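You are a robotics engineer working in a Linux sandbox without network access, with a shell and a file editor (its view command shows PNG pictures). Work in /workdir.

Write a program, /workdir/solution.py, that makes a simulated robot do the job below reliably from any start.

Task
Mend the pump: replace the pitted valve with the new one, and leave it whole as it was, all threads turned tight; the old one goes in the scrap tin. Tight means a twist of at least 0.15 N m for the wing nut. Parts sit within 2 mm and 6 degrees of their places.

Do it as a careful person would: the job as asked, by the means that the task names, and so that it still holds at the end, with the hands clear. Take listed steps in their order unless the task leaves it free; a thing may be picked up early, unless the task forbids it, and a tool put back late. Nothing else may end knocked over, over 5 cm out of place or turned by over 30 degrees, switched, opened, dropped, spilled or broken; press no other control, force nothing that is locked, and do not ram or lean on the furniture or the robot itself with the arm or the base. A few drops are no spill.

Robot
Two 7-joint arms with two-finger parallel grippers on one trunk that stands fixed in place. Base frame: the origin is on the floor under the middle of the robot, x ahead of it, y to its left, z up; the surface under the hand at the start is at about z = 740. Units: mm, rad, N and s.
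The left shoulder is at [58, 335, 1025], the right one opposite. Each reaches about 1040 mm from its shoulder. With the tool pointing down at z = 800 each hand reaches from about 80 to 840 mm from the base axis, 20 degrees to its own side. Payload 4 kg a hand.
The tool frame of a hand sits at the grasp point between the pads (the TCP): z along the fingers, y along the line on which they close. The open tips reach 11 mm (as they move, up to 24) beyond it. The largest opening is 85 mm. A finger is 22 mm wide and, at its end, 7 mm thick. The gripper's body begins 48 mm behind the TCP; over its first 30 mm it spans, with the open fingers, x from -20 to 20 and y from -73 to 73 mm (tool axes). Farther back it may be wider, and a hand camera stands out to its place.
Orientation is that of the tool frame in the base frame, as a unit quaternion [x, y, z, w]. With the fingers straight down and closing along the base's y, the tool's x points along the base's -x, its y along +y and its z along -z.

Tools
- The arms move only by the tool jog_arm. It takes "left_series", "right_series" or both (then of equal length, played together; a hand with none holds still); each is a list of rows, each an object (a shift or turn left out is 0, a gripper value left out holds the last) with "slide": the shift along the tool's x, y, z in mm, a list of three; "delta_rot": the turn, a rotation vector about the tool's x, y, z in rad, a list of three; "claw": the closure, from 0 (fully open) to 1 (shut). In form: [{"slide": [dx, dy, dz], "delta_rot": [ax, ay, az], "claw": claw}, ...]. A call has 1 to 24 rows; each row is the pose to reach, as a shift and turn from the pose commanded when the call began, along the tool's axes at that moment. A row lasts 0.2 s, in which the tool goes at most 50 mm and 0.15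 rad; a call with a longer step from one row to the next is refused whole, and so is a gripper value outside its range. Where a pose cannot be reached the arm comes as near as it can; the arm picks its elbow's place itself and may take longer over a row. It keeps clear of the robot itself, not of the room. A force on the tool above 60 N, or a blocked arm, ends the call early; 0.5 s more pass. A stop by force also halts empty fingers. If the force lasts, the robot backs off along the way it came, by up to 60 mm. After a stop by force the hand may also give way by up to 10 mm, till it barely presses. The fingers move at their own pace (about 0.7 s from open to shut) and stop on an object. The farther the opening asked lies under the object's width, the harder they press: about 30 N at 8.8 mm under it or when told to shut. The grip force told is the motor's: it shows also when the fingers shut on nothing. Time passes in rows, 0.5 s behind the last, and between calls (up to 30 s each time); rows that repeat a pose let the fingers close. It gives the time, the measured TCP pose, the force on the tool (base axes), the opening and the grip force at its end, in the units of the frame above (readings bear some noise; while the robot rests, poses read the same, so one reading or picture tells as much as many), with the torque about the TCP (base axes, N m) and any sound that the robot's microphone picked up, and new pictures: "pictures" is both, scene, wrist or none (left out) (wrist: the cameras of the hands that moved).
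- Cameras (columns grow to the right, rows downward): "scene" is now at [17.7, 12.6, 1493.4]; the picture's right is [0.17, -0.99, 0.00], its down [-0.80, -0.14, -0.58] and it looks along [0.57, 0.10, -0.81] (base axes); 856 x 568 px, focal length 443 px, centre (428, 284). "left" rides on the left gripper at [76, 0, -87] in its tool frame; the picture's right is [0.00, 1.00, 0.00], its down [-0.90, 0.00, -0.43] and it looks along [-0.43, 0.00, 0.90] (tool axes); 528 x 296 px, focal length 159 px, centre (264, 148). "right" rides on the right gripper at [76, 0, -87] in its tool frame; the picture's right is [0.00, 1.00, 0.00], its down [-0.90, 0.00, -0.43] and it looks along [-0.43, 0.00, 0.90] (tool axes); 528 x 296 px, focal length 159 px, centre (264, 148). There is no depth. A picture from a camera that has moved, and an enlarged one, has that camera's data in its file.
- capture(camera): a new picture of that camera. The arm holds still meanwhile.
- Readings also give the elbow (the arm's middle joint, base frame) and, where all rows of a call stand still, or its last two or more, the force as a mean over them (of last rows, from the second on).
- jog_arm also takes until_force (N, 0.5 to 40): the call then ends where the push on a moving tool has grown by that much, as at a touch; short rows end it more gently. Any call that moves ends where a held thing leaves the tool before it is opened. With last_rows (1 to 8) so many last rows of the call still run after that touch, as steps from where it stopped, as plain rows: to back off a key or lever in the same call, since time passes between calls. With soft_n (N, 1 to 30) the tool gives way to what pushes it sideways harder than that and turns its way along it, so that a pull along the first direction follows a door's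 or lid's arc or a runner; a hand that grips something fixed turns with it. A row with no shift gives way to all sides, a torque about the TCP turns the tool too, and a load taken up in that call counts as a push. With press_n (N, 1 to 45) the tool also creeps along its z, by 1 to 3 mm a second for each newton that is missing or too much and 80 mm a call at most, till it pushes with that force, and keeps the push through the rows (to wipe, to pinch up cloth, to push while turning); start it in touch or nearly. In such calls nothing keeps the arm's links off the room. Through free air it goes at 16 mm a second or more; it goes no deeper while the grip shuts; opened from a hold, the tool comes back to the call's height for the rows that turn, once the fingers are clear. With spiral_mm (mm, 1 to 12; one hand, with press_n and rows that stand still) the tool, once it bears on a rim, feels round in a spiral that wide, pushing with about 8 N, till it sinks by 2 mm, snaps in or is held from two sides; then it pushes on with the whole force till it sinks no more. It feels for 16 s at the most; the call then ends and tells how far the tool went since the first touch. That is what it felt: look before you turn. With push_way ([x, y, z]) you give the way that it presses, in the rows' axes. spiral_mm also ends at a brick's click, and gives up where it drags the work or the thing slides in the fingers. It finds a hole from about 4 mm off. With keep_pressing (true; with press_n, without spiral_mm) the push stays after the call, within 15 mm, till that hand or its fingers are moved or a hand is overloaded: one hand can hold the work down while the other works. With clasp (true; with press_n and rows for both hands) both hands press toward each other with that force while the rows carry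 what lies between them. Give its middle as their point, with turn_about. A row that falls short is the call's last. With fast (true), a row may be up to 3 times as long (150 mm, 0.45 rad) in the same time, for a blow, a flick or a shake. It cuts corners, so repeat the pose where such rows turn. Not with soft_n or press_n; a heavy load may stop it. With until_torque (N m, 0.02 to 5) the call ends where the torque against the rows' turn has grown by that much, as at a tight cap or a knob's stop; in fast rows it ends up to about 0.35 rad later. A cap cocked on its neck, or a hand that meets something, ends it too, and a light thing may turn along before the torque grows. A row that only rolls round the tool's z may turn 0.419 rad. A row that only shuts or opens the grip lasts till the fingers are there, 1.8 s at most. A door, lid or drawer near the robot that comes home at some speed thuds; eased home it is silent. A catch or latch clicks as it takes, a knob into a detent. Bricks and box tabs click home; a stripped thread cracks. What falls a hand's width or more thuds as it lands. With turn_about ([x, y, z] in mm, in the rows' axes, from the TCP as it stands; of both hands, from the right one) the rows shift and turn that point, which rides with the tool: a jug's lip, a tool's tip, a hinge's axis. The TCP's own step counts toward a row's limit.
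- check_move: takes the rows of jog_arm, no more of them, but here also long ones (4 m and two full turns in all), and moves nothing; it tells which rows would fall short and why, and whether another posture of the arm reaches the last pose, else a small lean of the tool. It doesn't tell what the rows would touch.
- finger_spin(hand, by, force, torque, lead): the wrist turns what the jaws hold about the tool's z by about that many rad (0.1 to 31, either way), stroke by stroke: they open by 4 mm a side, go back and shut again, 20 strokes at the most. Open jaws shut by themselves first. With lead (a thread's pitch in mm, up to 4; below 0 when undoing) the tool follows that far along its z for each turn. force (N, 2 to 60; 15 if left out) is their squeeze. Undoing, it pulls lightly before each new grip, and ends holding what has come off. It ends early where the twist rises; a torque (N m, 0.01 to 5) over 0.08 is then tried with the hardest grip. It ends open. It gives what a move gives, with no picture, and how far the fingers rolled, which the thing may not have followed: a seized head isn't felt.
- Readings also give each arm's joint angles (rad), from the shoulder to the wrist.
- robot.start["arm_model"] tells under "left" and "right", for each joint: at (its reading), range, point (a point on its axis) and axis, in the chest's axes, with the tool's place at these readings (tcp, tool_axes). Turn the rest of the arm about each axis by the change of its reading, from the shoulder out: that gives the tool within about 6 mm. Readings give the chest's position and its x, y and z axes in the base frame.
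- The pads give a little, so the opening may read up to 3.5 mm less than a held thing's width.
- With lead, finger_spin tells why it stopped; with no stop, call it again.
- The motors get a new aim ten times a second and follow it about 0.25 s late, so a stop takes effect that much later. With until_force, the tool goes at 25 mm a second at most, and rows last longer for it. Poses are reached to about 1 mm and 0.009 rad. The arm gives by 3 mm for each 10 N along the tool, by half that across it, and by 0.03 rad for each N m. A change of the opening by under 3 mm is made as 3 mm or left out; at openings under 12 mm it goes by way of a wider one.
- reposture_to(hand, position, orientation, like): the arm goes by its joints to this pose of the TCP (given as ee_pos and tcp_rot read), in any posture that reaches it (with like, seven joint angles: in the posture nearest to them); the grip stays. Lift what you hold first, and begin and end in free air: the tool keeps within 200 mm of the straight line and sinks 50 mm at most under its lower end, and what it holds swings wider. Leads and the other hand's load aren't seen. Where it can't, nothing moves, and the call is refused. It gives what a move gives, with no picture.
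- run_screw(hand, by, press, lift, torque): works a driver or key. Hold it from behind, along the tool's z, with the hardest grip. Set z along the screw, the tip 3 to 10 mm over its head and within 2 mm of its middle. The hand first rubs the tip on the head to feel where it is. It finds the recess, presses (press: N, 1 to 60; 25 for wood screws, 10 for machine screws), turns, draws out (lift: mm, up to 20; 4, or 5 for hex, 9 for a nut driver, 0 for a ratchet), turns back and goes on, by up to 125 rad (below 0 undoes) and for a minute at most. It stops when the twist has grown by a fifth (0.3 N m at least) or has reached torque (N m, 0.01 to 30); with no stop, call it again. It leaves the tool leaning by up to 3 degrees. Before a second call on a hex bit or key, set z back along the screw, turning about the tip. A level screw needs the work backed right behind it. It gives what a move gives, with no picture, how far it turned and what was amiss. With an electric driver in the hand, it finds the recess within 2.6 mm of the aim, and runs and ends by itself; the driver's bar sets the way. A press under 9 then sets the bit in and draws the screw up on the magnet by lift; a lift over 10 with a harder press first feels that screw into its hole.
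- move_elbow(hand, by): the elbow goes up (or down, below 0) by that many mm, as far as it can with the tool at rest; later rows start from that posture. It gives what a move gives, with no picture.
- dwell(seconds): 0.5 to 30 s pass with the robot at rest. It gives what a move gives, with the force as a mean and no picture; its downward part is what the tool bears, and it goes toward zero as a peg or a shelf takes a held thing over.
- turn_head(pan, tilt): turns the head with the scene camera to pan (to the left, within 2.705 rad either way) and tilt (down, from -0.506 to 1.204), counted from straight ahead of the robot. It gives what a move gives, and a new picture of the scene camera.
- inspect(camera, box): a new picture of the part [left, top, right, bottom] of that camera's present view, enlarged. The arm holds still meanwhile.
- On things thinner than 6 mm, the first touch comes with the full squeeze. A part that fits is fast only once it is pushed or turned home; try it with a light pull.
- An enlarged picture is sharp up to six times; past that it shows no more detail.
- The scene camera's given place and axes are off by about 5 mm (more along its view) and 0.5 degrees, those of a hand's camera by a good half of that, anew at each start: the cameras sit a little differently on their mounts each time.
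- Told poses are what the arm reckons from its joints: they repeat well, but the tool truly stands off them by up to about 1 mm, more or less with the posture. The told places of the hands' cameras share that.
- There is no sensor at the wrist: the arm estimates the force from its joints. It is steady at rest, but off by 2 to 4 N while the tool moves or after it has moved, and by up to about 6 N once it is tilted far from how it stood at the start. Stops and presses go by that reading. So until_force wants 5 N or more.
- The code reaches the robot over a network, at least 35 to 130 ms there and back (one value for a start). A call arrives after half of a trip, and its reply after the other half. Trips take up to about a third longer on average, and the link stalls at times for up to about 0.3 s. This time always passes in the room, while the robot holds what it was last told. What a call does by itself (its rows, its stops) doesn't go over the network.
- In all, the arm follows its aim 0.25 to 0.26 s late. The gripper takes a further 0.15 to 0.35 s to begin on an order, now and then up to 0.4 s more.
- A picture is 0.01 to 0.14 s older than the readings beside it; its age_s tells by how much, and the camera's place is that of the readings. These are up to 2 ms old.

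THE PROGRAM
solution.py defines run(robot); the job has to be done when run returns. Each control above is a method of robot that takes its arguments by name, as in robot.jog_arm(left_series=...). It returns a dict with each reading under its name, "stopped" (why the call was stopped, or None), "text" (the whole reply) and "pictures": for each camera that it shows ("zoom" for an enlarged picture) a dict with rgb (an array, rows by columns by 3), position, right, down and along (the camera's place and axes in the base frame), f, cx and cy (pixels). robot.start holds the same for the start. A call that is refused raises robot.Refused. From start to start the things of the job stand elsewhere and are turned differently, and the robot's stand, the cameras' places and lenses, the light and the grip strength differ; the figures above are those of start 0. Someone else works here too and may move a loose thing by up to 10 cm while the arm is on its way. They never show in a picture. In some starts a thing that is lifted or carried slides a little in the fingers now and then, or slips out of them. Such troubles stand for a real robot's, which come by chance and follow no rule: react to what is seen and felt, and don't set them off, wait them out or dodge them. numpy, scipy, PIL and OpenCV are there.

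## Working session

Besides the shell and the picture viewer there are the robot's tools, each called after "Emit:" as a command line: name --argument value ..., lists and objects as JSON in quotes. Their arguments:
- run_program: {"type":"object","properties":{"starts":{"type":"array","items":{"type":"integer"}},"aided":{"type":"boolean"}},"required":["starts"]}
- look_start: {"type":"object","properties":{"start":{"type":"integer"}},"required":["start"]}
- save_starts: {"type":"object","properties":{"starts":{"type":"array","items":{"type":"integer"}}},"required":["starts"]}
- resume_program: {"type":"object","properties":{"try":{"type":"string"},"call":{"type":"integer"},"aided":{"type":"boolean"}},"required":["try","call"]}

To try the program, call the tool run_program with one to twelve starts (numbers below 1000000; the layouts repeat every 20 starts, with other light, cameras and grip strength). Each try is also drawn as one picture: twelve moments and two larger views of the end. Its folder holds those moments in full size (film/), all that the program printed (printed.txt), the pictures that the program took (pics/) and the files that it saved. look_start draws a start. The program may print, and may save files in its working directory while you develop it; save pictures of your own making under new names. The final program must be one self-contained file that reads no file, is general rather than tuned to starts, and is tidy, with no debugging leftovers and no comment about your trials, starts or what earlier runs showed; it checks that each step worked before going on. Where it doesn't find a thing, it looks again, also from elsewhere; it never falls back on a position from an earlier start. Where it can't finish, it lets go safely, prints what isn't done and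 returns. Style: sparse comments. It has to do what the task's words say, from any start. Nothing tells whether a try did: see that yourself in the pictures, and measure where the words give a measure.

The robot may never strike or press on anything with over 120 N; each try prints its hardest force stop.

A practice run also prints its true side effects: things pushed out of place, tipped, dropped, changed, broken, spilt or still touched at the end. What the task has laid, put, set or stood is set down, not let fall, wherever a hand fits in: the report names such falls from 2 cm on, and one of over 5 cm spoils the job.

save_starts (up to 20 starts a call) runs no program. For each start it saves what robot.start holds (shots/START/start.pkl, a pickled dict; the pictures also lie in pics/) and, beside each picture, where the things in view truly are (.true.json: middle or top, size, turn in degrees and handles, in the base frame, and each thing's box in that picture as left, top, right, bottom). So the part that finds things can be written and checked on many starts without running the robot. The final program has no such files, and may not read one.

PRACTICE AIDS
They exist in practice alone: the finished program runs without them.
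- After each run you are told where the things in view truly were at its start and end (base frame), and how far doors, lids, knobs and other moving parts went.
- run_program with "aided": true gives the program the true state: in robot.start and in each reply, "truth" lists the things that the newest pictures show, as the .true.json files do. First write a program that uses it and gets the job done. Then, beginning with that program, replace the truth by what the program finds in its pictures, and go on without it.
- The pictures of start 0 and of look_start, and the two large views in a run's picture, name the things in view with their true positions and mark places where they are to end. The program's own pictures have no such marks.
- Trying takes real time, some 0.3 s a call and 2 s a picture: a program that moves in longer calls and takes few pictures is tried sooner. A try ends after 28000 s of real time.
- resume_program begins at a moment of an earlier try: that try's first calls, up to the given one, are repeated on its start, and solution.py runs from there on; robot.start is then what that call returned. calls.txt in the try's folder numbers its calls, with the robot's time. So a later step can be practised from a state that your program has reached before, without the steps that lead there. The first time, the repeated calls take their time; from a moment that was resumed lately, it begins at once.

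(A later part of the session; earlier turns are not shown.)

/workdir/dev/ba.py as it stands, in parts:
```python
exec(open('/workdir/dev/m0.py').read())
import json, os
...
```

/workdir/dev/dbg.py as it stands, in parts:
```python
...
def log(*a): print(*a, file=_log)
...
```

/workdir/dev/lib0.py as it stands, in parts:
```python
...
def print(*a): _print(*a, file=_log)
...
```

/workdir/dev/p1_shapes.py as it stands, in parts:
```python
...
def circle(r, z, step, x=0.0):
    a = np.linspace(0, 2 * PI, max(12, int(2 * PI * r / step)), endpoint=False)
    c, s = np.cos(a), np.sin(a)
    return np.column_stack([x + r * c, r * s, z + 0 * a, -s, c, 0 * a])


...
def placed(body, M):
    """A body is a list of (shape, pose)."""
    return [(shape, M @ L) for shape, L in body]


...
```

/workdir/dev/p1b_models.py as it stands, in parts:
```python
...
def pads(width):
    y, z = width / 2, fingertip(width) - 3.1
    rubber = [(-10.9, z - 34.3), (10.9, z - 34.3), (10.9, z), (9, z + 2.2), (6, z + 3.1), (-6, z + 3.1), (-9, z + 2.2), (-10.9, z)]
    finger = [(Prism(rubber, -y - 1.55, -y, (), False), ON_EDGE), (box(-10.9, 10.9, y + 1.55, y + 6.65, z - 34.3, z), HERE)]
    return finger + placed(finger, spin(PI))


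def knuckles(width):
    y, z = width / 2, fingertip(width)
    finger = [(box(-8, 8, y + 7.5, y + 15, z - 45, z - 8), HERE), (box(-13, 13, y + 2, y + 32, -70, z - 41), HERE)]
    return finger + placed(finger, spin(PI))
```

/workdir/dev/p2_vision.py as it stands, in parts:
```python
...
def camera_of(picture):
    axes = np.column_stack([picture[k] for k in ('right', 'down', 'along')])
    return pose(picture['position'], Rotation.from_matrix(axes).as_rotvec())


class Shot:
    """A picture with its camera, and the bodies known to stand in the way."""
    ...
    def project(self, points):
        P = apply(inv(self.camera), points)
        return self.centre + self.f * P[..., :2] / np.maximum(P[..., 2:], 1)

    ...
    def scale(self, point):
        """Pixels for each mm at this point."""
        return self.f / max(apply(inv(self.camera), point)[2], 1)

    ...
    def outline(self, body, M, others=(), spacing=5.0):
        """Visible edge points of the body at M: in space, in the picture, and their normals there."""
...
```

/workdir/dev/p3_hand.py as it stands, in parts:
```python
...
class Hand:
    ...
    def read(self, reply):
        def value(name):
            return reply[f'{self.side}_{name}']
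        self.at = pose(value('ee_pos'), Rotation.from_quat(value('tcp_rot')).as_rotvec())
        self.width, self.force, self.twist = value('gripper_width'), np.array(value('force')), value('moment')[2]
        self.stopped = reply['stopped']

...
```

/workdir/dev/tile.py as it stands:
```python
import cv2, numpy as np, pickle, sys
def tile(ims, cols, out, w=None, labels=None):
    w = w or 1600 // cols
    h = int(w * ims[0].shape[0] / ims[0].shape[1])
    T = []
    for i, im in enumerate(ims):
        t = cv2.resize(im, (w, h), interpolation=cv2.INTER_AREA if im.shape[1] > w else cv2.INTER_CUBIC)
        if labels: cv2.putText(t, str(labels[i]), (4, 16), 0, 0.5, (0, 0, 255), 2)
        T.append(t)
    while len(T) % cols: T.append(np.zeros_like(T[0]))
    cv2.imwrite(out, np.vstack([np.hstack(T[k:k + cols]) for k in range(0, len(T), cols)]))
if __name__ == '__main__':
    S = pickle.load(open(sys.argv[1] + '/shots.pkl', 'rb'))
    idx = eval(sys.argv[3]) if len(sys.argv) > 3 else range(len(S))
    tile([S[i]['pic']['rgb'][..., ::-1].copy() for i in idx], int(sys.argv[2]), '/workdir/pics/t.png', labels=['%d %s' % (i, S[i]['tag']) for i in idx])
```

Emit:
run_program --starts '[0,22,3,24,5,28,9,30,12,33,15,37]' --aided true

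```text
start 0: the program crashed; ended at 24 s after 22 calls; force stops 0; side effects: none; picture: runs/018_start0/film.png
truly, at the start (base frame, mm): new valve middle [721.0, 251.0, 773.0], turned -132.0 degrees; air vessel middle [615.0, 50.0, 838.0], turned -90.0 degrees; clamp bar middle [615.0, 50.0, 864.0], turned -90.0 degrees; wing nut middle [615.0, 90.0, 879.0], turned -90.0 degrees; wing nut middle [615.0, 10.0, 879.0], turned -90.0 degrees; pump tin top [625.0, -89.0, 759.0], turned -86.0 degrees; grease cup middle [475.0, 365.0, 758.0], turned -90.0 degrees; safety valve middle [555.0, 365.0, 769.0], turned -90.0 degrees; grease cup middle [475.0, 435.0, 758.0], turned -90.0 degrees; engine lamp middle [553.0, 435.0, 773.0], turned -90.0 degrees; scrap tin middle [625.0, -89.0, 766.0], turned -86.0 degrees; engine lamp middle [473.0, 500.0, 773.0], turned -90.0 degrees; whistle middle [555.0, 500.0, 777.0], turned -90.0 degrees; feed pump middle [645.0, 50.0, 817.0], turned -90.0 degrees; wooden tray middle [570.0, -370.0, 754.0], turned -90.0 degrees; pump kit board middle [610.0, 50.0, 758.0], turned -90.0 degrees
truly, at the end (base frame, mm): new valve middle [721.0, 251.0, 773.0], turned -132.0 degrees; air vessel middle [615.0, 50.0, 838.0], turned -90.0 degrees; clamp bar middle [615.0, 50.0, 864.0], turned -90.0 degrees; wing nut middle [615.0, 90.0, 879.0], turned -90.0 degrees; wing nut middle [615.0, 10.0, 879.0], turned -90.0 degrees; pump tin top [625.0, -89.0, 759.0], turned -86.0 degrees; grease cup middle [475.0, 435.0, 758.0], turned -90.0 degrees; grease cup middle [475.0, 365.0, 758.0], turned -90.0 degrees; engine lamp middle [473.0, 500.0, 773.0], turned -90.0 degrees; engine lamp middle [553.0, 435.0, 773.0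], turned -90.0 degrees; safety valve middle [555.0, 365.0, 769.0], turned -90.0 degrees; whistle middle [555.0, 500.0, 777.0], turned -90.0 degrees; wooden tray middle [570.0, -370.0, 754.0], turned -90.0 degrees; carrying block middle [670.0, 445.0, 752.0], turned -90.0 degrees
Traceback (most recent call last):
  File "solution.py", line 517, in run
    T = np.array(truth['scrap tin']['centre'], float)
                 ~~~~~^^^^^^^^^^^^^
KeyError: 'scrap tin'

start 22: the program ran to its end; ended at 29 s after 26 calls; force stops 0; side effects: none; picture: runs/018_start22/film.png
truly, at the start (base frame, mm): new valve middle [449.0, 229.0, 773.0], turned 159.0 degrees; air vessel middle [465.0, 0.0, 838.0], turned -90.0 degrees; clamp bar middle [465.0, 0.0, 864.0], turned -90.0 degrees; wing nut middle [465.0, 40.0, 879.0], turned -90.0 degrees; wing nut middle [465.0, -40.0, 879.0], turned -90.0 degrees; pump tin top [530.0, -175.0, 759.0], turned -90.0 degrees; safety valve middle [405.0, 315.0, 769.0], turned -90.0 degrees; engine lamp middle [403.0, 385.0, 773.0], turned -90.0 degrees; carrying block middle [520.0, 395.0, 752.0], turned -90.0 degrees; grease cup middle [325.0, 315.0, 758.0], turned -90.0 degrees; whistle middle [405.0, 450.0, 777.0], turned -90.0 degrees; grease cup middle [325.0, 385.0, 758.0], turned -90.0 degrees; engine lamp middle [323.0, 450.0, 773.0], turned -90.0 degrees; scrap tin middle [530.0, -175.0, 766.0], turned -90.0 degrees; feed pump middle [495.0, 0.0, 817.0], turned -90.0 degrees; pump kit board middle [460.0, 0.0, 758.0], turned -90.0 degrees
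truly, at the end (base frame, mm): new valve middle [449.0, 229.0, 773.0], turned 159.0 degrees; air vessel middle [465.0, 0.0, 838.0], turned -90.0 degrees; clamp bar middle [465.0, 0.0, 864.0], turned -90.0 degrees; wing nut middle [465.0, 40.0, 879.0], turned -90.0 degrees; wing nut middle [465.0, -40.0, 879.0], turned -90.0 degrees; pump tin top [530.0, -175.0, 759.0], turned -90.0 degrees; scrap tin middle [530.0, -175.0, 766.0], turned -90.0 degrees; feed pump middle [495.0, 0.0, 817.0], turned -90.0 degrees; pump kit board middle [460.0, 0.0, 758.0], turned -90.0 degrees; whistle middle [405.0, 450.0, 777.0], turned -90.0 degrees; engine lamp middle [403.0, 385.0, 773.0], turned -90.0 degrees; engine lamp middle [323.0, 450.0, 773.0], turned -90.0 degrees; grease cup middle [325.0, 385.0, 758.0], turned -90.0 degrees; safety valve middle [405.0, 315.0, 769.0], turned -90.0 degrees; wooden tray middle [420.0, -420.0, 754.0], turned -90.0 degrees; grease cup middle [325.0, 315.0, 758.0], turned -90.0 degrees

start 3: the program ran to its end; ended at 31 s after 27 calls; force stops 0; side effects: none; picture: runs/018_start3/film.png
truly, at the start (base frame, mm): new valve middle [584.0, 55.0, 773.0], turned -68.0 degrees; air vessel middle [465.0, -100.0, 838.0], turned -90.0 degrees; clamp bar middle [465.0, -100.0, 864.0], turned -90.0 degrees; wing nut middle [465.0, -60.0, 879.0], turned -90.0 degrees; wing nut middle [465.0, -140.0, 879.0], turned -90.0 degrees; pump tin top [530.0, -275.0, 759.0], turned -90.0 degrees; safety valve middle [405.0, 215.0, 769.0], turned -90.0 degrees; engine lamp middle [403.0, 285.0, 773.0], turned -90.0 degrees; grease cup middle [325.0, 215.0, 758.0], turned -90.0 degrees; scrap tin middle [530.0, -275.0, 766.0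], turned -90.0 degrees; grease cup middle [325.0, 285.0, 758.0], turned -90.0 degrees; carrying block middle [520.0, 295.0, 752.0], turned -90.0 degrees; whistle middle [405.0, 350.0, 777.0], turned -90.0 degrees; feed pump middle [495.0, -100.0, 817.0], turned -90.0 degrees; engine lamp middle [323.0, 350.0, 773.0], turned -90.0 degrees; pump kit board middle [460.0, -100.0, 758.0], turned -90.0 degrees
truly, at the end (base frame, mm): new valve middle [584.0, 55.0, 773.0], turned -68.0 degrees; air vessel middle [465.0, -100.0, 838.0], turned -90.0 degrees; clamp bar middle [465.0, -100.0, 864.0], turned -90.0 degrees; wing nut middle [465.0, -60.0, 879.0], turned -90.0 degrees; wing nut middle [465.0, -140.0, 879.0], turned -90.0 degrees; pump tin top [530.0, -275.0, 759.0], turned -90.0 degrees; scrap tin middle [530.0, -275.0, 766.0], turned -90.0 degrees; feed pump middle [495.0, -100.0, 817.0], turned -90.0 degrees; pump kit board middle [460.0, -100.0, 758.0], turned -90.0 degrees; whistle middle [405.0, 350.0, 777.0], turned -90.0 degrees; engine lamp middle [323.0, 350.0, 773.0], turned -90.0 degrees; wooden tray middle [420.0, -520.0, 754.0], turned -90.0 degrees; engine lamp middle [403.0, 285.0, 773.0], turned -90.0 degrees; grease cup middle [325.0, 285.0, 758.0], turned -90.0 degrees; duster middle [673.0, -510.0, 753.0], its own corners [[563.0, -408.0, 745.0], [573.0, -622.0, 741.0], [780.0, -638.0, 741.0], [784.0, -385.0, 741.0]], 37% lying open; leaflet middle [811.0, -144.0, 873.0], turned -90.0 degrees

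start 24: the program crashed; ended at 30 s after 23 calls; force stops 0; side effects: none; picture: runs/018_start24/film.png
truly, at the start (base frame, mm): new valve middle [600.0, 58.0, 773.0], turned -125.0 degrees; air vessel middle [665.0, -50.0, 838.0], turned -90.0 degrees; clamp bar middle [665.0, -50.0, 864.0], turned -90.0 degrees; wing nut middle [665.0, -10.0, 879.0], turned -90.0 degrees; wing nut middle [665.0, -90.0, 879.0], turned -90.0 degrees; pump tin top [730.0, -225.0, 759.0], turned -90.0 degrees; grease cup middle [525.0, 265.0, 758.0], turned -90.0 degrees; safety valve middle [605.0, 265.0, 769.0], turned -90.0 degrees; grease cup middle [525.0, 335.0, 758.0], turned -90.0 degrees; feed pump middle [695.0, -50.0, 817.0], turned -90.0 degrees; pump kit board middle [660.0, -50.0, 758.0], turned -90.0 degrees
truly, at the end (base frame, mm): new valve middle [600.0, 58.0, 773.0], turned -125.0 degrees; air vessel middle [665.0, -50.0, 838.0], turned -90.0 degrees; clamp bar middle [665.0, -50.0, 864.0], turned -90.0 degrees; wing nut middle [665.0, -10.0, 879.0], turned -90.0 degrees; wing nut middle [665.0, -90.0, 879.0], turned -90.0 degrees; pump tin top [730.0, -225.0, 759.0], turned -90.0 degrees; engine lamp middle [523.0, 400.0, 773.0], turned -90.0 degrees; grease cup middle [525.0, 335.0, 758.0], turned -90.0 degrees; grease cup middle [525.0, 265.0, 758.0], turned -90.0 degrees; whistle middle [605.0, 400.0, 777.0], turned -90.0 degrees; engine lamp middle [603.0, 335.0, 773.0], turned -90.0 degrees; safety valve middle [605.0, 265.0, 769.0], turned -90.0 degrees; wooden tray middle [620.0, -470.0, 754.0], turned -90.0 degrees
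Traceback (most recent call last):
  File "solution.py", line 517, in run
    T = np.array(truth['scrap tin']['centre'], float)
                 ~~~~~^^^^^^^^^^^^^
KeyError: 'scrap tin'

start 5: the program ran to its end; ended at 33 s after 27 calls; force stops 0; side effects: none; picture: runs/018_start5/film.png
truly, at the start (base frame, mm): new valve middle [491.0, 4.0, 773.0], turned 12.0 degrees; air vessel middle [565.0, -100.0, 838.0], turned -90.0 degrees; clamp bar middle [565.0, -100.0, 864.0], turned -90.0 degrees; wing nut middle [565.0, -60.0, 879.0], turned -90.0 degrees; wing nut middle [565.0, -140.0, 879.0], turned -90.0 degrees; pump tin top [630.0, -275.0, 759.0], turned -90.0 degrees; grease cup middle [425.0, 215.0, 758.0], turned -90.0 degrees; safety valve middle [505.0, 215.0, 769.0], turned -90.0 degrees; engine lamp middle [503.0, 285.0, 773.0], turned -90.0 degrees; grease cup middle [425.0, 285.0, 758.0], turned -90.0 degrees; scrap tin middle [630.0, -275.0, 766.0], turned -90.0 degrees; whistle middle [505.0, 350.0, 777.0], turned -90.0 degrees; engine lamp middle [423.0, 350.0, 773.0], turned -90.0 degrees; wooden tray middle [520.0, -520.0, 754.0], turned -90.0 degrees; carrying block middle [620.0, 295.0, 752.0], turned -90.0 degrees; feed pump middle [595.0, -100.0, 817.0], turned -90.0 degrees
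truly, at the end (base frame, mm): new valve middle [491.0, 4.0, 773.0], turned 12.0 degrees; air vessel middle [565.0, -100.0, 838.0], turned -90.0 degrees; clamp bar middle [565.0, -100.0, 864.0], turned -90.0 degrees; wing nut middle [565.0, -60.0, 879.0], turned -90.0 degrees; wing nut middle [565.0, -140.0, 879.0], turned -90.0 degrees; pump tin top [630.0, -275.0, 759.0], turned -90.0 degrees; scrap tin middle [630.0, -275.0, 766.0], turned -90.0 degrees; feed pump middle [595.0, -100.0, 817.0], turned -90.0 degrees; pump kit board middle [560.0, -100.0, 758.0], turned -90.0 degrees; engine lamp middle [423.0, 350.0, 773.0], turned -90.0 degrees; wooden tray middle [520.0, -520.0, 754.0], turned -90.0 degrees; whistle middle [505.0, 350.0, 777.0], turned -90.0 degrees; grease cup middle [425.0, 285.0, 758.0], turned -90.0 degrees; duster middle [773.0, -510.0, 753.0], its own corners [[663.0, -408.0, 745.0], [672.0, -623.0, 741.0], [880.0, -638.0, 741.0], [884.0, -385.0, 741.0]], 37% lying open; leaflet middle [909.0, -155.0, 873.0], turned -94.0 degrees; engine lamp middle [503.0, 285.0, 773.0], turned -90.0 degrees

start 28: the program crashed; ended at 24 s after 22 calls; force stops 0; side effects: none; picture: runs/018_start28/film.png
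truly, at the start (base frame, mm): new valve middle [580.0, 60.0, 773.0], turned 158.0 degrees; air vessel middle [665.0, 50.0, 838.0], turned -90.0 degrees; clamp bar middle [665.0, 50.0, 864.0], turned -90.0 degrees; wing nut middle [665.0, 90.0, 879.0], turned -90.0 degrees; wing nut middle [665.0, 10.0, 879.0], turned -90.0 degrees; pump tin top [730.0, -125.0, 759.0], turned -90.0 degrees; wooden tray middle [620.0, -370.0, 754.0], turned -90.0 degrees
truly, at the end (base frame, mm): new valve middle [580.0, 60.0, 773.0], turned 158.0 degrees; air vessel middle [665.0, 50.0, 838.0], turned -90.0 degrees; clamp bar middle [665.0, 50.0, 864.0], turned -90.0 degrees; wing nut middle [665.0, 90.0, 879.0], turned -90.0 degrees; wing nut middle [665.0, 10.0, 879.0], turned -90.0 degrees; pump tin top [730.0, -125.0, 759.0], turned -90.0 degrees; grease cup middle [525.0, 365.0, 758.0], turned -90.0 degrees; grease cup middle [525.0, 435.0, 758.0], turned -90.0 degrees; engine lamp middle [523.0, 500.0, 773.0], turned -90.0 degrees; engine lamp middle [603.0, 435.0, 773.0], turned -90.0 degrees; safety valve middle [605.0, 365.0, 769.0], turned -90.0 degrees; whistle middle [605.0, 500.0, 777.0], turned -90.0 degrees; wooden tray middle [620.0, -370.0, 754.0], turned -90.0 degrees
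Traceback (most recent call last):
  File "solution.py", line 517, in run
    T = np.array(truth['scrap tin']['centre'], float)
                 ~~~~~^^^^^^^^^^^^^
KeyError: 'scrap tin'

start 9: the program ran to its end; ended at 30 s after 26 calls; force stops 0; side effects: none; picture: runs/018_start9/film.png
truly, at the start (base frame, mm): new valve middle [448.0, 282.0, 773.0], turned -164.0 degrees; air vessel middle [465.0, 50.0, 838.0], turned -90.0 degrees; clamp bar middle [465.0, 50.0, 864.0], turned -90.0 degrees; wing nut middle [465.0, 90.0, 879.0], turned -90.0 degrees; wing nut middle [465.0, 10.0, 879.0], turned -90.0 degrees; pump tin top [530.0, -125.0, 759.0], turned -90.0 degrees; safety valve middle [405.0, 365.0, 769.0], turned -90.0 degrees; feed pump middle [495.0, 50.0, 817.0], turned -90.0 degrees; grease cup middle [325.0, 365.0, 758.0], turned -90.0 degrees; scrap tin middle [530.0, -125.0, 766.0], turned -90.0 degrees; pump kit board middle [460.0, 50.0, 758.0], turned -90.0 degrees; engine lamp middle [403.0, 435.0, 773.0], turned -90.0 degrees; grease cup middle [325.0, 435.0, 758.0], turned -90.0 degrees
truly, at the end (base frame, mm): new valve middle [448.0, 282.0, 773.0], turned -164.0 degrees; air vessel middle [465.0, 50.0, 838.0], turned -90.0 degrees; clamp bar middle [465.0, 50.0, 864.0], turned -90.0 degrees; wing nut middle [465.0, 90.0, 879.0], turned -90.0 degrees; wing nut middle [465.0, 10.0, 879.0], turned -90.0 degrees; pump tin top [530.0, -125.0, 759.0], turned -90.0 degrees; scrap tin middle [530.0, -125.0, 766.0], turned -90.0 degrees; feed pump middle [495.0, 50.0, 817.0], turned -90.0 degrees; pump kit board middle [460.0, 50.0, 758.0], turned -90.0 degrees; engine lamp middle [403.0, 435.0, 773.0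], turned -90.0 degrees; safety valve middle [405.0, 365.0, 769.0], turned -90.0 degrees; whistle middle [405.0, 500.0, 777.0], turned -90.0 degrees; grease cup middle [325.0, 365.0, 758.0], turned -90.0 degrees; grease cup middle [325.0, 435.0, 758.0], turned -90.0 degrees; wooden tray middle [420.0, -370.0, 754.0], turned -90.0 degrees; engine lamp middle [323.0, 500.0, 773.0], turned -90.0 degrees

start 30: the program crashed; ended at 26 s after 22 calls; force stops 0; side effects: none; picture: runs/018_start30/film.png
truly, at the start (base frame, mm): new valve middle [704.0, 148.0, 773.0], turned 76.0 degrees; air vessel middle [565.0, 50.0, 838.0], turned -90.0 degrees; clamp bar middle [565.0, 50.0, 864.0], turned -90.0 degrees; wing nut middle [565.0, 90.0, 879.0], turned -90.0 degrees; wing nut middle [565.0, 10.0, 879.0], turned -90.0 degrees; pump tin top [630.0, -125.0, 759.0], turned -90.0 degrees; grease cup middle [425.0, 365.0, 758.0], turned -90.0 degrees; safety valve middle [505.0, 365.0, 769.0], turned -90.0 degrees
truly, at the end (base frame, mm): new valve middle [704.0, 148.0, 773.0], turned 76.0 degrees; air vessel middle [565.0, 50.0, 838.0], turned -90.0 degrees; clamp bar middle [565.0, 50.0, 864.0], turned -90.0 degrees; wing nut middle [565.0, 90.0, 879.0], turned -90.0 degrees; wing nut middle [565.0, 10.0, 879.0], turned -90.0 degrees; pump tin top [630.0, -125.0, 759.0], turned -90.0 degrees; grease cup middle [425.0, 365.0, 758.0], turned -90.0 degrees; grease cup middle [425.0, 435.0, 758.0], turned -90.0 degrees; engine lamp middle [423.0, 500.0, 773.0], turned -90.0 degrees; engine lamp middle [503.0, 435.0, 773.0], turned -90.0 degrees; safety valve middle [505.0, 365.0, 769.0], turned -90.0 degrees; whistle middle [505.0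, 500.0, 777.0], turned -90.0 degrees; wooden tray middle [520.0, -370.0, 754.0], turned -90.0 degrees; carrying block middle [620.0, 445.0, 752.0], turned -90.0 degrees
Traceback (most recent call last):
  File "solution.py", line 517, in run
    T = np.array(truth['scrap tin']['centre'], float)
                 ~~~~~^^^^^^^^^^^^^
KeyError: 'scrap tin'

start 12: the program ran to its end; ended at 28 s after 26 calls; force stops 0; side effects: none; picture: runs/018_start12/film.png
truly, at the start (base frame, mm): new valve middle [373.0, 47.0, 773.0], turned 49.0 degrees; air vessel middle [465.0, 50.0, 838.0], turned -90.0 degrees; clamp bar middle [465.0, 50.0, 864.0], turned -90.0 degrees; wing nut middle [465.0, 90.0, 879.0], turned -90.0 degrees; wing nut middle [465.0, 10.0, 879.0], turned -90.0 degrees; pump tin top [530.0, -125.0, 759.0], turned -90.0 degrees; scrap tin middle [530.0, -125.0, 766.0], turned -90.0 degrees; feed pump middle [495.0, 50.0, 817.0], turned -90.0 degrees; pump kit board middle [460.0, 50.0, 758.0], turned -90.0 degrees; safety valve middle [405.0, 365.0, 769.0], turned -90.0 degrees; wooden tray middle [420.0, -370.0, 754.0], turned -90.0 degrees; grease cup middle [325.0, 365.0, 758.0], turned -90.0 degrees
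truly, at the end (base frame, mm): new valve middle [373.0, 47.0, 773.0], turned 49.0 degrees; air vessel middle [465.0, 50.0, 838.0], turned -90.0 degrees; clamp bar middle [465.0, 50.0, 864.0], turned -90.0 degrees; wing nut middle [465.0, 90.0, 879.0], turned -90.0 degrees; wing nut middle [465.0, 10.0, 879.0], turned -90.0 degrees; pump tin top [530.0, -125.0, 759.0], turned -90.0 degrees; scrap tin middle [530.0, -125.0, 766.0], turned -90.0 degrees; feed pump middle [495.0, 50.0, 817.0], turned -90.0 degrees; pump kit board middle [460.0, 50.0, 758.0], turned -90.0 degrees; engine lamp middle [403.0, 435.0, 773.0], turned -90.0 degrees; safety valve middle [405.0, 365.0, 769.0], turned -90.0 degrees; whistle middle [405.0, 500.0, 777.0], turned -90.0 degrees; grease cup middle [325.0, 435.0, 758.0], turned -90.0 degrees; grease cup middle [325.0, 365.0, 758.0], turned -90.0 degrees; wooden tray middle [420.0, -370.0, 754.0], turned -90.0 degrees; engine lamp middle [323.0, 500.0, 773.0], turned -90.0 degrees

start 33: the program ran to its end; ended at 30 s after 26 calls; force stops 0; side effects: none; picture: runs/018_start33/film.png
truly, at the start (base frame, mm): new valve middle [618.0, 229.0, 761.0], turned 150.0 degrees; air vessel middle [465.0, 50.0, 838.0], turned -90.0 degrees; clamp bar middle [465.0, 50.0, 864.0], turned -90.0 degrees; wing nut middle [465.0, 90.0, 879.0], turned -90.0 degrees; wing nut middle [465.0, 10.0, 879.0], turned -90.0 degrees; pump tin top [530.0, -125.0, 759.0], turned -90.0 degrees; scrap tin middle [530.0, -125.0, 766.0], turned -90.0 degrees; feed pump middle [495.0, 50.0, 817.0], turned -90.0 degrees; pump kit board middle [460.0, 50.0, 758.0], turned -90.0 degrees
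truly, at the end (base frame, mm): new valve middle [618.0, 229.0, 761.0], turned 150.0 degrees; air vessel middle [465.0, 50.0, 838.0], turned -90.0 degrees; clamp bar middle [465.0, 50.0, 864.0], turned -90.0 degrees; wing nut middle [465.0, 90.0, 879.0], turned -90.0 degrees; wing nut middle [465.0, 10.0, 879.0], turned -90.0 degrees; pump tin top [530.0, -125.0, 759.0], turned -90.0 degrees; scrap tin middle [530.0, -125.0, 766.0], turned -90.0 degrees; feed pump middle [495.0, 50.0, 817.0], turned -90.0 degrees; pump kit board middle [460.0, 50.0, 758.0], turned -90.0 degrees; engine lamp middle [403.0, 435.0, 773.0], turned -90.0 degrees; safety valve middle [405.0, 365.0, 769.0], turned -90.0 degrees; whistle middle [405.0, 500.0, 777.0], turned -90.0 degrees; grease cup middle [325.0, 435.0, 758.0], turned -90.0 degrees; grease cup middle [325.0, 365.0, 758.0], turned -90.0 degrees; wooden tray middle [420.0, -370.0, 754.0], turned -90.0 degrees; engine lamp middle [323.0, 500.0, 773.0], turned -90.0 degrees

start 15: the program ran to its end; ended at 35 s after 27 calls; force stops 0; side effects: none; picture: runs/018_start15/film.png
truly, at the start (base frame, mm): new valve middle [578.0, 28.0, 773.0], turned -11.0 degrees; air vessel middle [565.0, -100.0, 838.0], turned -90.0 degrees; clamp bar middle [565.0, -100.0, 864.0], turned -90.0 degrees; wing nut middle [565.0, -60.0, 879.0], turned -90.0 degrees; wing nut middle [565.0, -140.0, 879.0], turned -90.0 degrees; pump tin top [630.0, -275.0, 759.0], turned -90.0 degrees; safety valve middle [505.0, 215.0, 769.0], turned -90.0 degrees; grease cup middle [425.0, 215.0, 758.0], turned -90.0 degrees; engine lamp middle [503.0, 285.0, 773.0], turned -90.0 degrees; grease cup middle [425.0, 285.0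, 758.0], turned -90.0 degrees; feed pump middle [595.0, -100.0, 817.0], turned -90.0 degrees; whistle middle [505.0, 350.0, 777.0], turned -90.0 degrees; engine lamp middle [423.0, 350.0, 773.0], turned -90.0 degrees; pump kit board middle [560.0, -100.0, 758.0], turned -90.0 degrees; carrying block middle [620.0, 295.0, 752.0], turned -90.0 degrees
truly, at the end (base frame, mm): new valve middle [578.0, 28.0, 773.0], turned -11.0 degrees; air vessel middle [565.0, -100.0, 838.0], turned -90.0 degrees; clamp bar middle [565.0, -100.0, 864.0], turned -90.0 degrees; wing nut middle [565.0, -60.0, 879.0], turned -90.0 degrees; wing nut middle [565.0, -140.0, 879.0], turned -90.0 degrees; pump tin top [630.0, -275.0, 759.0], turned -90.0 degrees; scrap tin middle [630.0, -275.0, 766.0], turned -90.0 degrees; feed pump middle [595.0, -100.0, 817.0], turned -90.0 degrees; pump kit board middle [560.0, -100.0, 758.0], turned -90.0 degrees; engine lamp middle [423.0, 350.0, 773.0], turned -90.0 degrees; wooden tray middle [520.0, -520.0, 754.0], turned -90.0 degrees; whistle middle [505.0, 350.0, 777.0], turned -90.0 degrees; grease cup middle [425.0, 285.0, 758.0], turned -90.0 degrees; duster middle [773.0, -510.0, 753.0], its own corners [[663.0, -408.0, 745.0], [673.0, -622.0, 741.0], [880.0, -638.0, 741.0], [884.0, -385.0, 741.0]], 37% lying open; leaflet middle [899.0, -128.0, 873.0], turned -90.0 degrees; engine lamp middle [503.0, 285.0, 773.0], turned -90.0 degrees

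start 37: the program ran to its end; ended at 31 s after 27 calls; force stops 0; side effects: none; picture: runs/018_start37/film.png
truly, at the start (base frame, mm): new valve middle [633.0, 130.0, 773.0], turned 162.0 degrees; air vessel middle [515.0, -100.0, 838.0], turned -90.0 degrees; clamp bar middle [515.0, -100.0, 864.0], turned -90.0 degrees; wing nut middle [515.0, -60.0, 879.0], turned -90.0 degrees; wing nut middle [515.0, -140.0, 879.0], turned -90.0 degrees; pump tin top [580.0, -275.0, 759.0], turned -90.0 degrees; scrap tin middle [580.0, -275.0, 766.0], turned -90.0 degrees; feed pump middle [545.0, -100.0, 817.0], turned -90.0 degrees; pump kit board middle [510.0, -100.0, 758.0], turned -90.0 degrees; safety valve middle [455.0, 215.0, 769.0], turned -90.0 degrees; grease cup middle [375.0, 215.0, 758.0], turned -90.0 degrees; engine lamp middle [453.0, 285.0, 773.0], turned -90.0 degrees; wooden tray middle [470.0, -520.0, 754.0], turned -90.0 degrees; grease cup middle [375.0, 285.0, 758.0], turned -90.0 degrees; whistle middle [455.0, 350.0, 777.0], turned -90.0 degrees; carrying block middle [570.0, 295.0, 752.0], turned -90.0 degrees
truly, at the end (base frame, mm): new valve middle [633.0, 130.0, 773.0], turned 162.0 degrees; air vessel middle [515.0, -100.0, 838.0], turned -90.0 degrees; clamp bar middle [515.0, -100.0, 864.0], turned -90.0 degrees; wing nut middle [515.0, -60.0, 879.0], turned -90.0 degrees; wing nut middle [515.0, -140.0, 879.0], turned -90.0 degrees; pump tin top [580.0, -275.0, 759.0], turned -90.0 degrees; scrap tin middle [580.0, -275.0, 766.0], turned -90.0 degrees; feed pump middle [545.0, -100.0, 817.0], turned -90.0 degrees; pump kit board middle [510.0, -100.0, 758.0], turned -90.0 degrees; engine lamp middle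 [373.0, 350.0, 773.0], turned -90.0 degrees; whistle middle [455.0, 350.0, 777.0], turned -90.0 degrees; wooden tray middle [470.0, -520.0, 754.0], turned -90.0 degrees; grease cup middle [375.0, 285.0, 758.0], turned -90.0 degrees; engine lamp middle [453.0, 285.0, 773.0], turned -90.0 degrees; duster middle [723.0, -510.0, 753.0], its own corners [[613.0, -408.0, 745.0], [623.0, -622.0, 741.0], [830.0, -638.0, 741.0], [834.0, -385.0, 741.0]], 37% lying open; grease cup middle [375.0, 215.0, 758.0], turned -90.0 degrees
```

```bash
cd /workdir; grep -h calib runs/018*/log.txt | cut -c1-60 | awk '{printf "%s %.2f; ", $1, $3}'
```

```text
left 0.85; right 0.83; left 0.87; right 0.87; left 0.88; right 0.84; left 0.87; right 0.86; left 0.84; right 0.78; left 0.84; right 0.84; left 0.87; right 0.84; left 0.85; right 0.83; left 0.87; right 0.86; left 0.86; right 0.85; left 0.87; right 0.82; left 0.83; right 0.85; 
```

```bash
cd /workdir; ls runs/018_start24/pics | head -8; python3 - <<'E'
import cv2,glob,sys
sys.path.insert(0,'dev')
from tile import tile
ims=[];lab=[]
for n in (0,24,28,30,3,33):
    f=sorted(glob.glob('runs/018_start%d/pics/*.png'%n)); f=[x for x in f if cv2.imread(x).shape[1]==856]
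    ims.append(cv2.imread(f[-2])); lab.append(n)
tile(ims,3,'pics/t.png',w=560,labels=lab)
E
```

```text
000_left.json
000_left.png
000_right.json
000_right.png
000_scene.json
000_scene.png
002_zoom.json
002_zoom.png
```

View /workdir/pics/t.png

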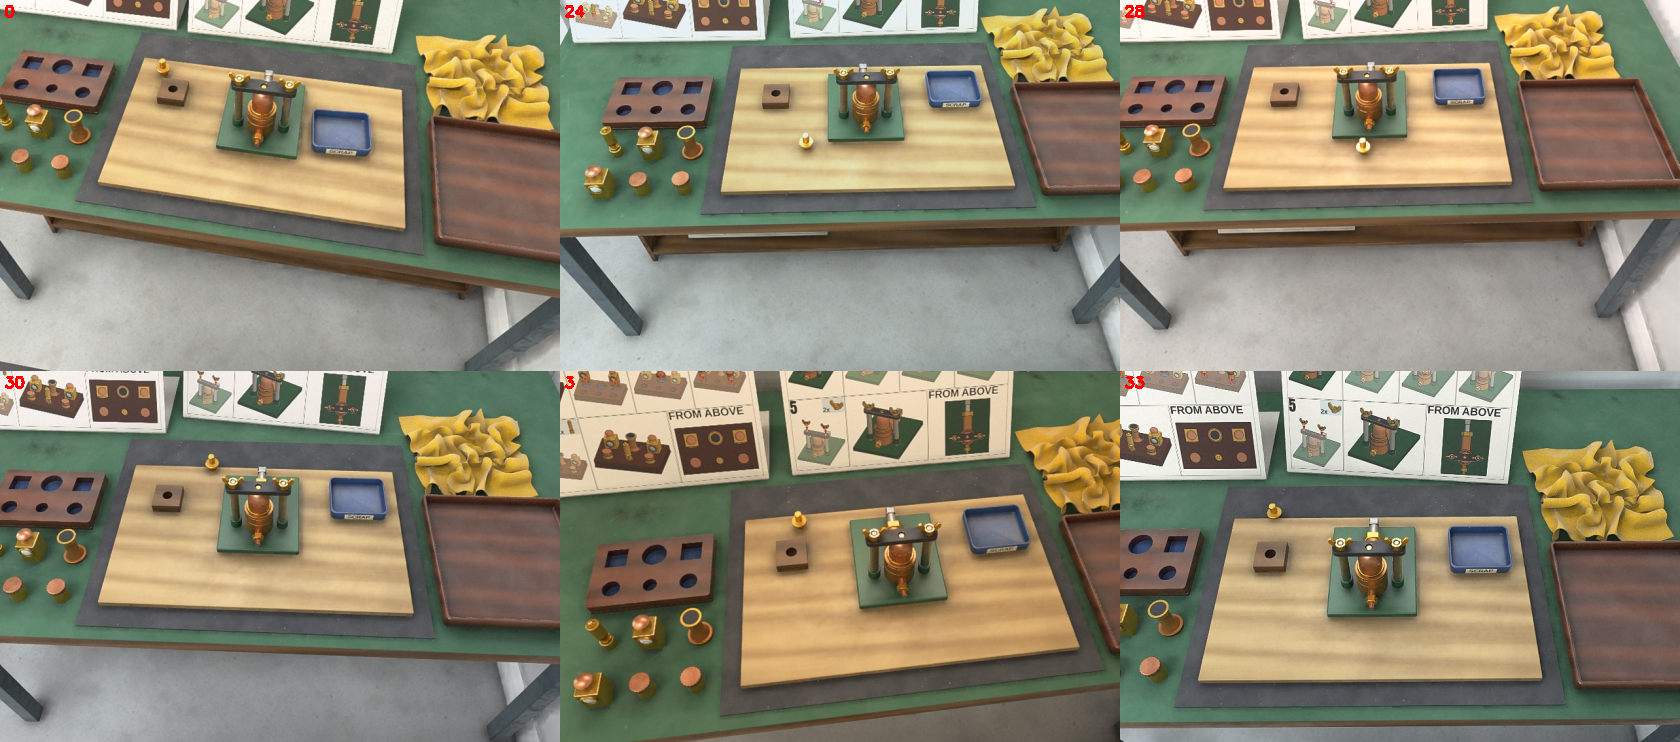

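```bash
cd /workdir; cat > dev/m0.py <<'E'
import sys, pickle, glob, json, time
sys.path.insert(0, '/workdir/dev')
exec(''.join(open('/workdir/dev/%s.py' % n).read() for n in ('p0_head', 'p1_shapes', 'p1b_models', 'p2_vision')))
from tile import tile
np.set_printoptions(suppress=True, precision=2, linewidth=200)
def shots(d):
    out = []
    for s in pickle.load(open(d + '/shots.pkl', 'rb')):
        scr = placed(pads(s['w']) + knuckles(s['w']), s['at']) if 'at' in s else ()
        s['shot'] = Shot(s['pic'], s['camera'], scr); out.append(s)
    return out
def draw(shot, items, k=2, others=()):
    im = cv2.resize(shot.rgb[..., ::-1].copy(), None, fx=k, fy=k, interpolation=cv2.INTER_CUBIC)
    for i, (body, M) in enumerate(items):
        oth = list(others) + sum([placed(b, m) for j, (b, m) in enumerate(items) if j != i], [])
        P, uv, n = shot.outline(body, M, oth, spacing=3)
        for u, v in (uv + 0.5) * k - 0.5:
            cv2.circle(im, (int(round(u * 16)), int(round(v * 16))), 14, [(255, 0, 0), (0, 0, 255), (255, 0, 255), (255, 255, 0)][i % 4], -1, cv2.LINE_AA, 4)
    return im
E
cat > /tmp/a.py <<'E'
exec(open('/workdir/dev/m0.py').read())
def chroma(px):
    l=np.log(px.reshape(-1,3).astype(float)+8); return np.column_stack([l[:,0]-l[:,1],l[:,1]-l[:,2],np.exp(l.mean(1))])
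def patch(sh,p,r):
    u,v=np.round(sh.project(np.array(p,float))).astype(int); r=int(r*sh.scale(p)+.5)
    return sh.rgb[max(v-r,0):v+r+1,max(u-r,0):u+r+1]
rows={}
for n in range(40):
    s=pickle.load(open('/workdir/shots/%d/start.pkl'%n,'rb'))
    T={t['name']:t for t in json.load(open('/workdir/shots/%d/pics/000_scene.true.json'%n))['things']}
    P=np.array(T['clamp bar']['centre'])-(0,0,109)
    for cam in ('scene','left','right'):
        sh=Shot(s['pictures'][cam],camera_of(s['pictures'][cam]))
        for name,p,r in [('wood',P+(-120,-60,0),12),('tin',T['pump tin']['top'],12),('mat',P+(-175,0,-12),5)]:
            px=patch(sh,p,r)
            if px.size: rows.setdefault((cam=='scene',name),[]).append(np.median(chroma(px),0))
for k,v in rows.items():
    v=np.array(v); print(k,len(v),*[np.percentile(v[:,i],[3,10,50,90,97]) for i in range(3)])
for d in sorted(glob.glob('/workdir/runs/01[78]_*/shots.pkl')):
    S={s['tag']:s for s in shots(d[:-10])}
    T={t['name']:t for t in S['scene']['truth']}; P=np.array(T['clamp bar']['centre'])-(0,0,109)
    sh=S['pump']['shot']; v=S['valve']['shot']
    f=lambda px:np.percentile(chroma(px),[20,50,80],axis=0).T[:2].round(2).tolist()
    print(d[18:-10],'valve',f(patch(v,T['new valve']['centre'],7)),'copper',f(patch(sh,P+(50,0,43),8)),'plate',f(patch(sh,P+(60,-40,10),8))[0],'wood',np.median(chroma(v.rgb),0))
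E
python3 /tmp/a.py
```

```text
(True, 'wood') 40 [0.07 0.11 0.14 0.17 0.19] [0.21 0.25 0.28 0.33 0.35] [129.18 135.75 150.32 164.31 173.07]
(True, 'tin') 40 [-0.16 -0.13 -0.1  -0.06 -0.05] [-0.25 -0.22 -0.18 -0.15 -0.11] [102.96 107.12 120.27 132.11 140.14]
(True, 'mat') 40 [-0.11 -0.05 -0.02  0.02  0.03] [-0.08 -0.05 -0.01  0.03  0.07] [73.05 73.63 81.98 90.29 93.32]
(False, 'wood') 80 [0.1  0.11 0.14 0.17 0.18] [0.25 0.27 0.31 0.35 0.37] [147.64 151.87 176.74 198.46 214.37]
(False, 'tin') 80 [-0.17 -0.16 -0.11 -0.07 -0.05] [-0.28 -0.25 -0.2  -0.14 -0.13] [117.23 124.01 139.07 158.46 168.43]
(False, 'mat') 80 [-0.06 -0.05 -0.02  0.01  0.02] [-0.06 -0.05 -0.01  0.03  0.05] [ 80.39  88.    99.5  113.65 120.24]
start16 valve [[0.3, 0.34, 0.4], [0.9, 1.02, 1.29]] copper [[0.25, 0.36, 0.39], [0.49, 0.54, 0.56]] plate [-0.19, -0.17, -0.16] wood [  0.17   0.35 167.73]
start6 valve [[0.0, 0.11, 0.28], [0.39, 0.77, 0.92]] copper [[0.13, 0.22, 0.31], [0.38, 0.43, 0.48]] plate [-0.18, -0.17, -0.16] wood [  0.     0.17 138.14]
start7 valve [[0.11, 0.28, 0.36], [0.49, 0.79, 0.89]] copper [[0.11, 0.27, 0.34], [0.38, 0.46, 0.49]] plate [-0.23, -0.22, -0.21] wood [  0.17   0.31 177.37]
start12 valve [[0.0, 0.22, 0.35], [0.6, 0.83, 1.03]] copper [[0.24, 0.31, 0.36], [0.45, 0.49, 0.52]] plate [-0.15, -0.14, -0.13] wood [  0.15   0.32 177.57]
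start15 valve [[-0.02, 0.24, 0.35], [0.15, 0.92, 1.23]] copper [[0.0, 0.17, 0.36], [0.36, 0.49, 0.52]] plate [-0.2, -0.18, -0.17] wood [  0.1    0.3  175.37]
start22 valve [[0.0, 0.13, 0.34], [0.12, 0.82, 1.09]] copper [[0.18, 0.27, 0.35], [0.42, 0.44, 0.45]] plate [-0.16, -0.15, -0.15] wood [  0.06   0.25 207.19]
start3 valve [[0.01, 0.25, 0.41], [0.2, 0.86, 1.32]] copper [[0.1, 0.29, 0.35], [0.41, 0.51, 0.53]] plate [-0.22, -0.21, -0.2] wood [  0.14   0.31 162.72]
start33 valve [[0.0, 0.14, 0.35], [0.1, 0.68, 1.12]] copper [[0.19, 0.27, 0.33], [0.39, 0.43, 0.46]] plate [-0.18, -0.17, -0.17] wood [ -0.02  -0.03 125.57]
start37 valve [[-0.02, 0.18, 0.36], [0.06, 0.74, 1.2]] copper [[0.18, 0.33, 0.39], [0.41, 0.48, 0.51]] plate [-0.19, -0.18, -0.16] wood [ -0.01   0.17 126.12]
start5 valve [[0.06, 0.33, 0.4], [0.44, 0.98, 1.22]] copper [[0.19, 0.33, 0.36], [0.42, 0.47, 0.49]] plate [-0.22, -0.21, -0.19] wood [  0.15   0.31 166.33]
start9 valve [[0.0, 0.14, 0.31], [0.11, 0.76, 1.03]] copper [[0.22, 0.26, 0.3], [0.39, 0.41, 0.43]] plate [-0.21, -0.2, -0.19] wood [  0.05   0.21 203.35]
```

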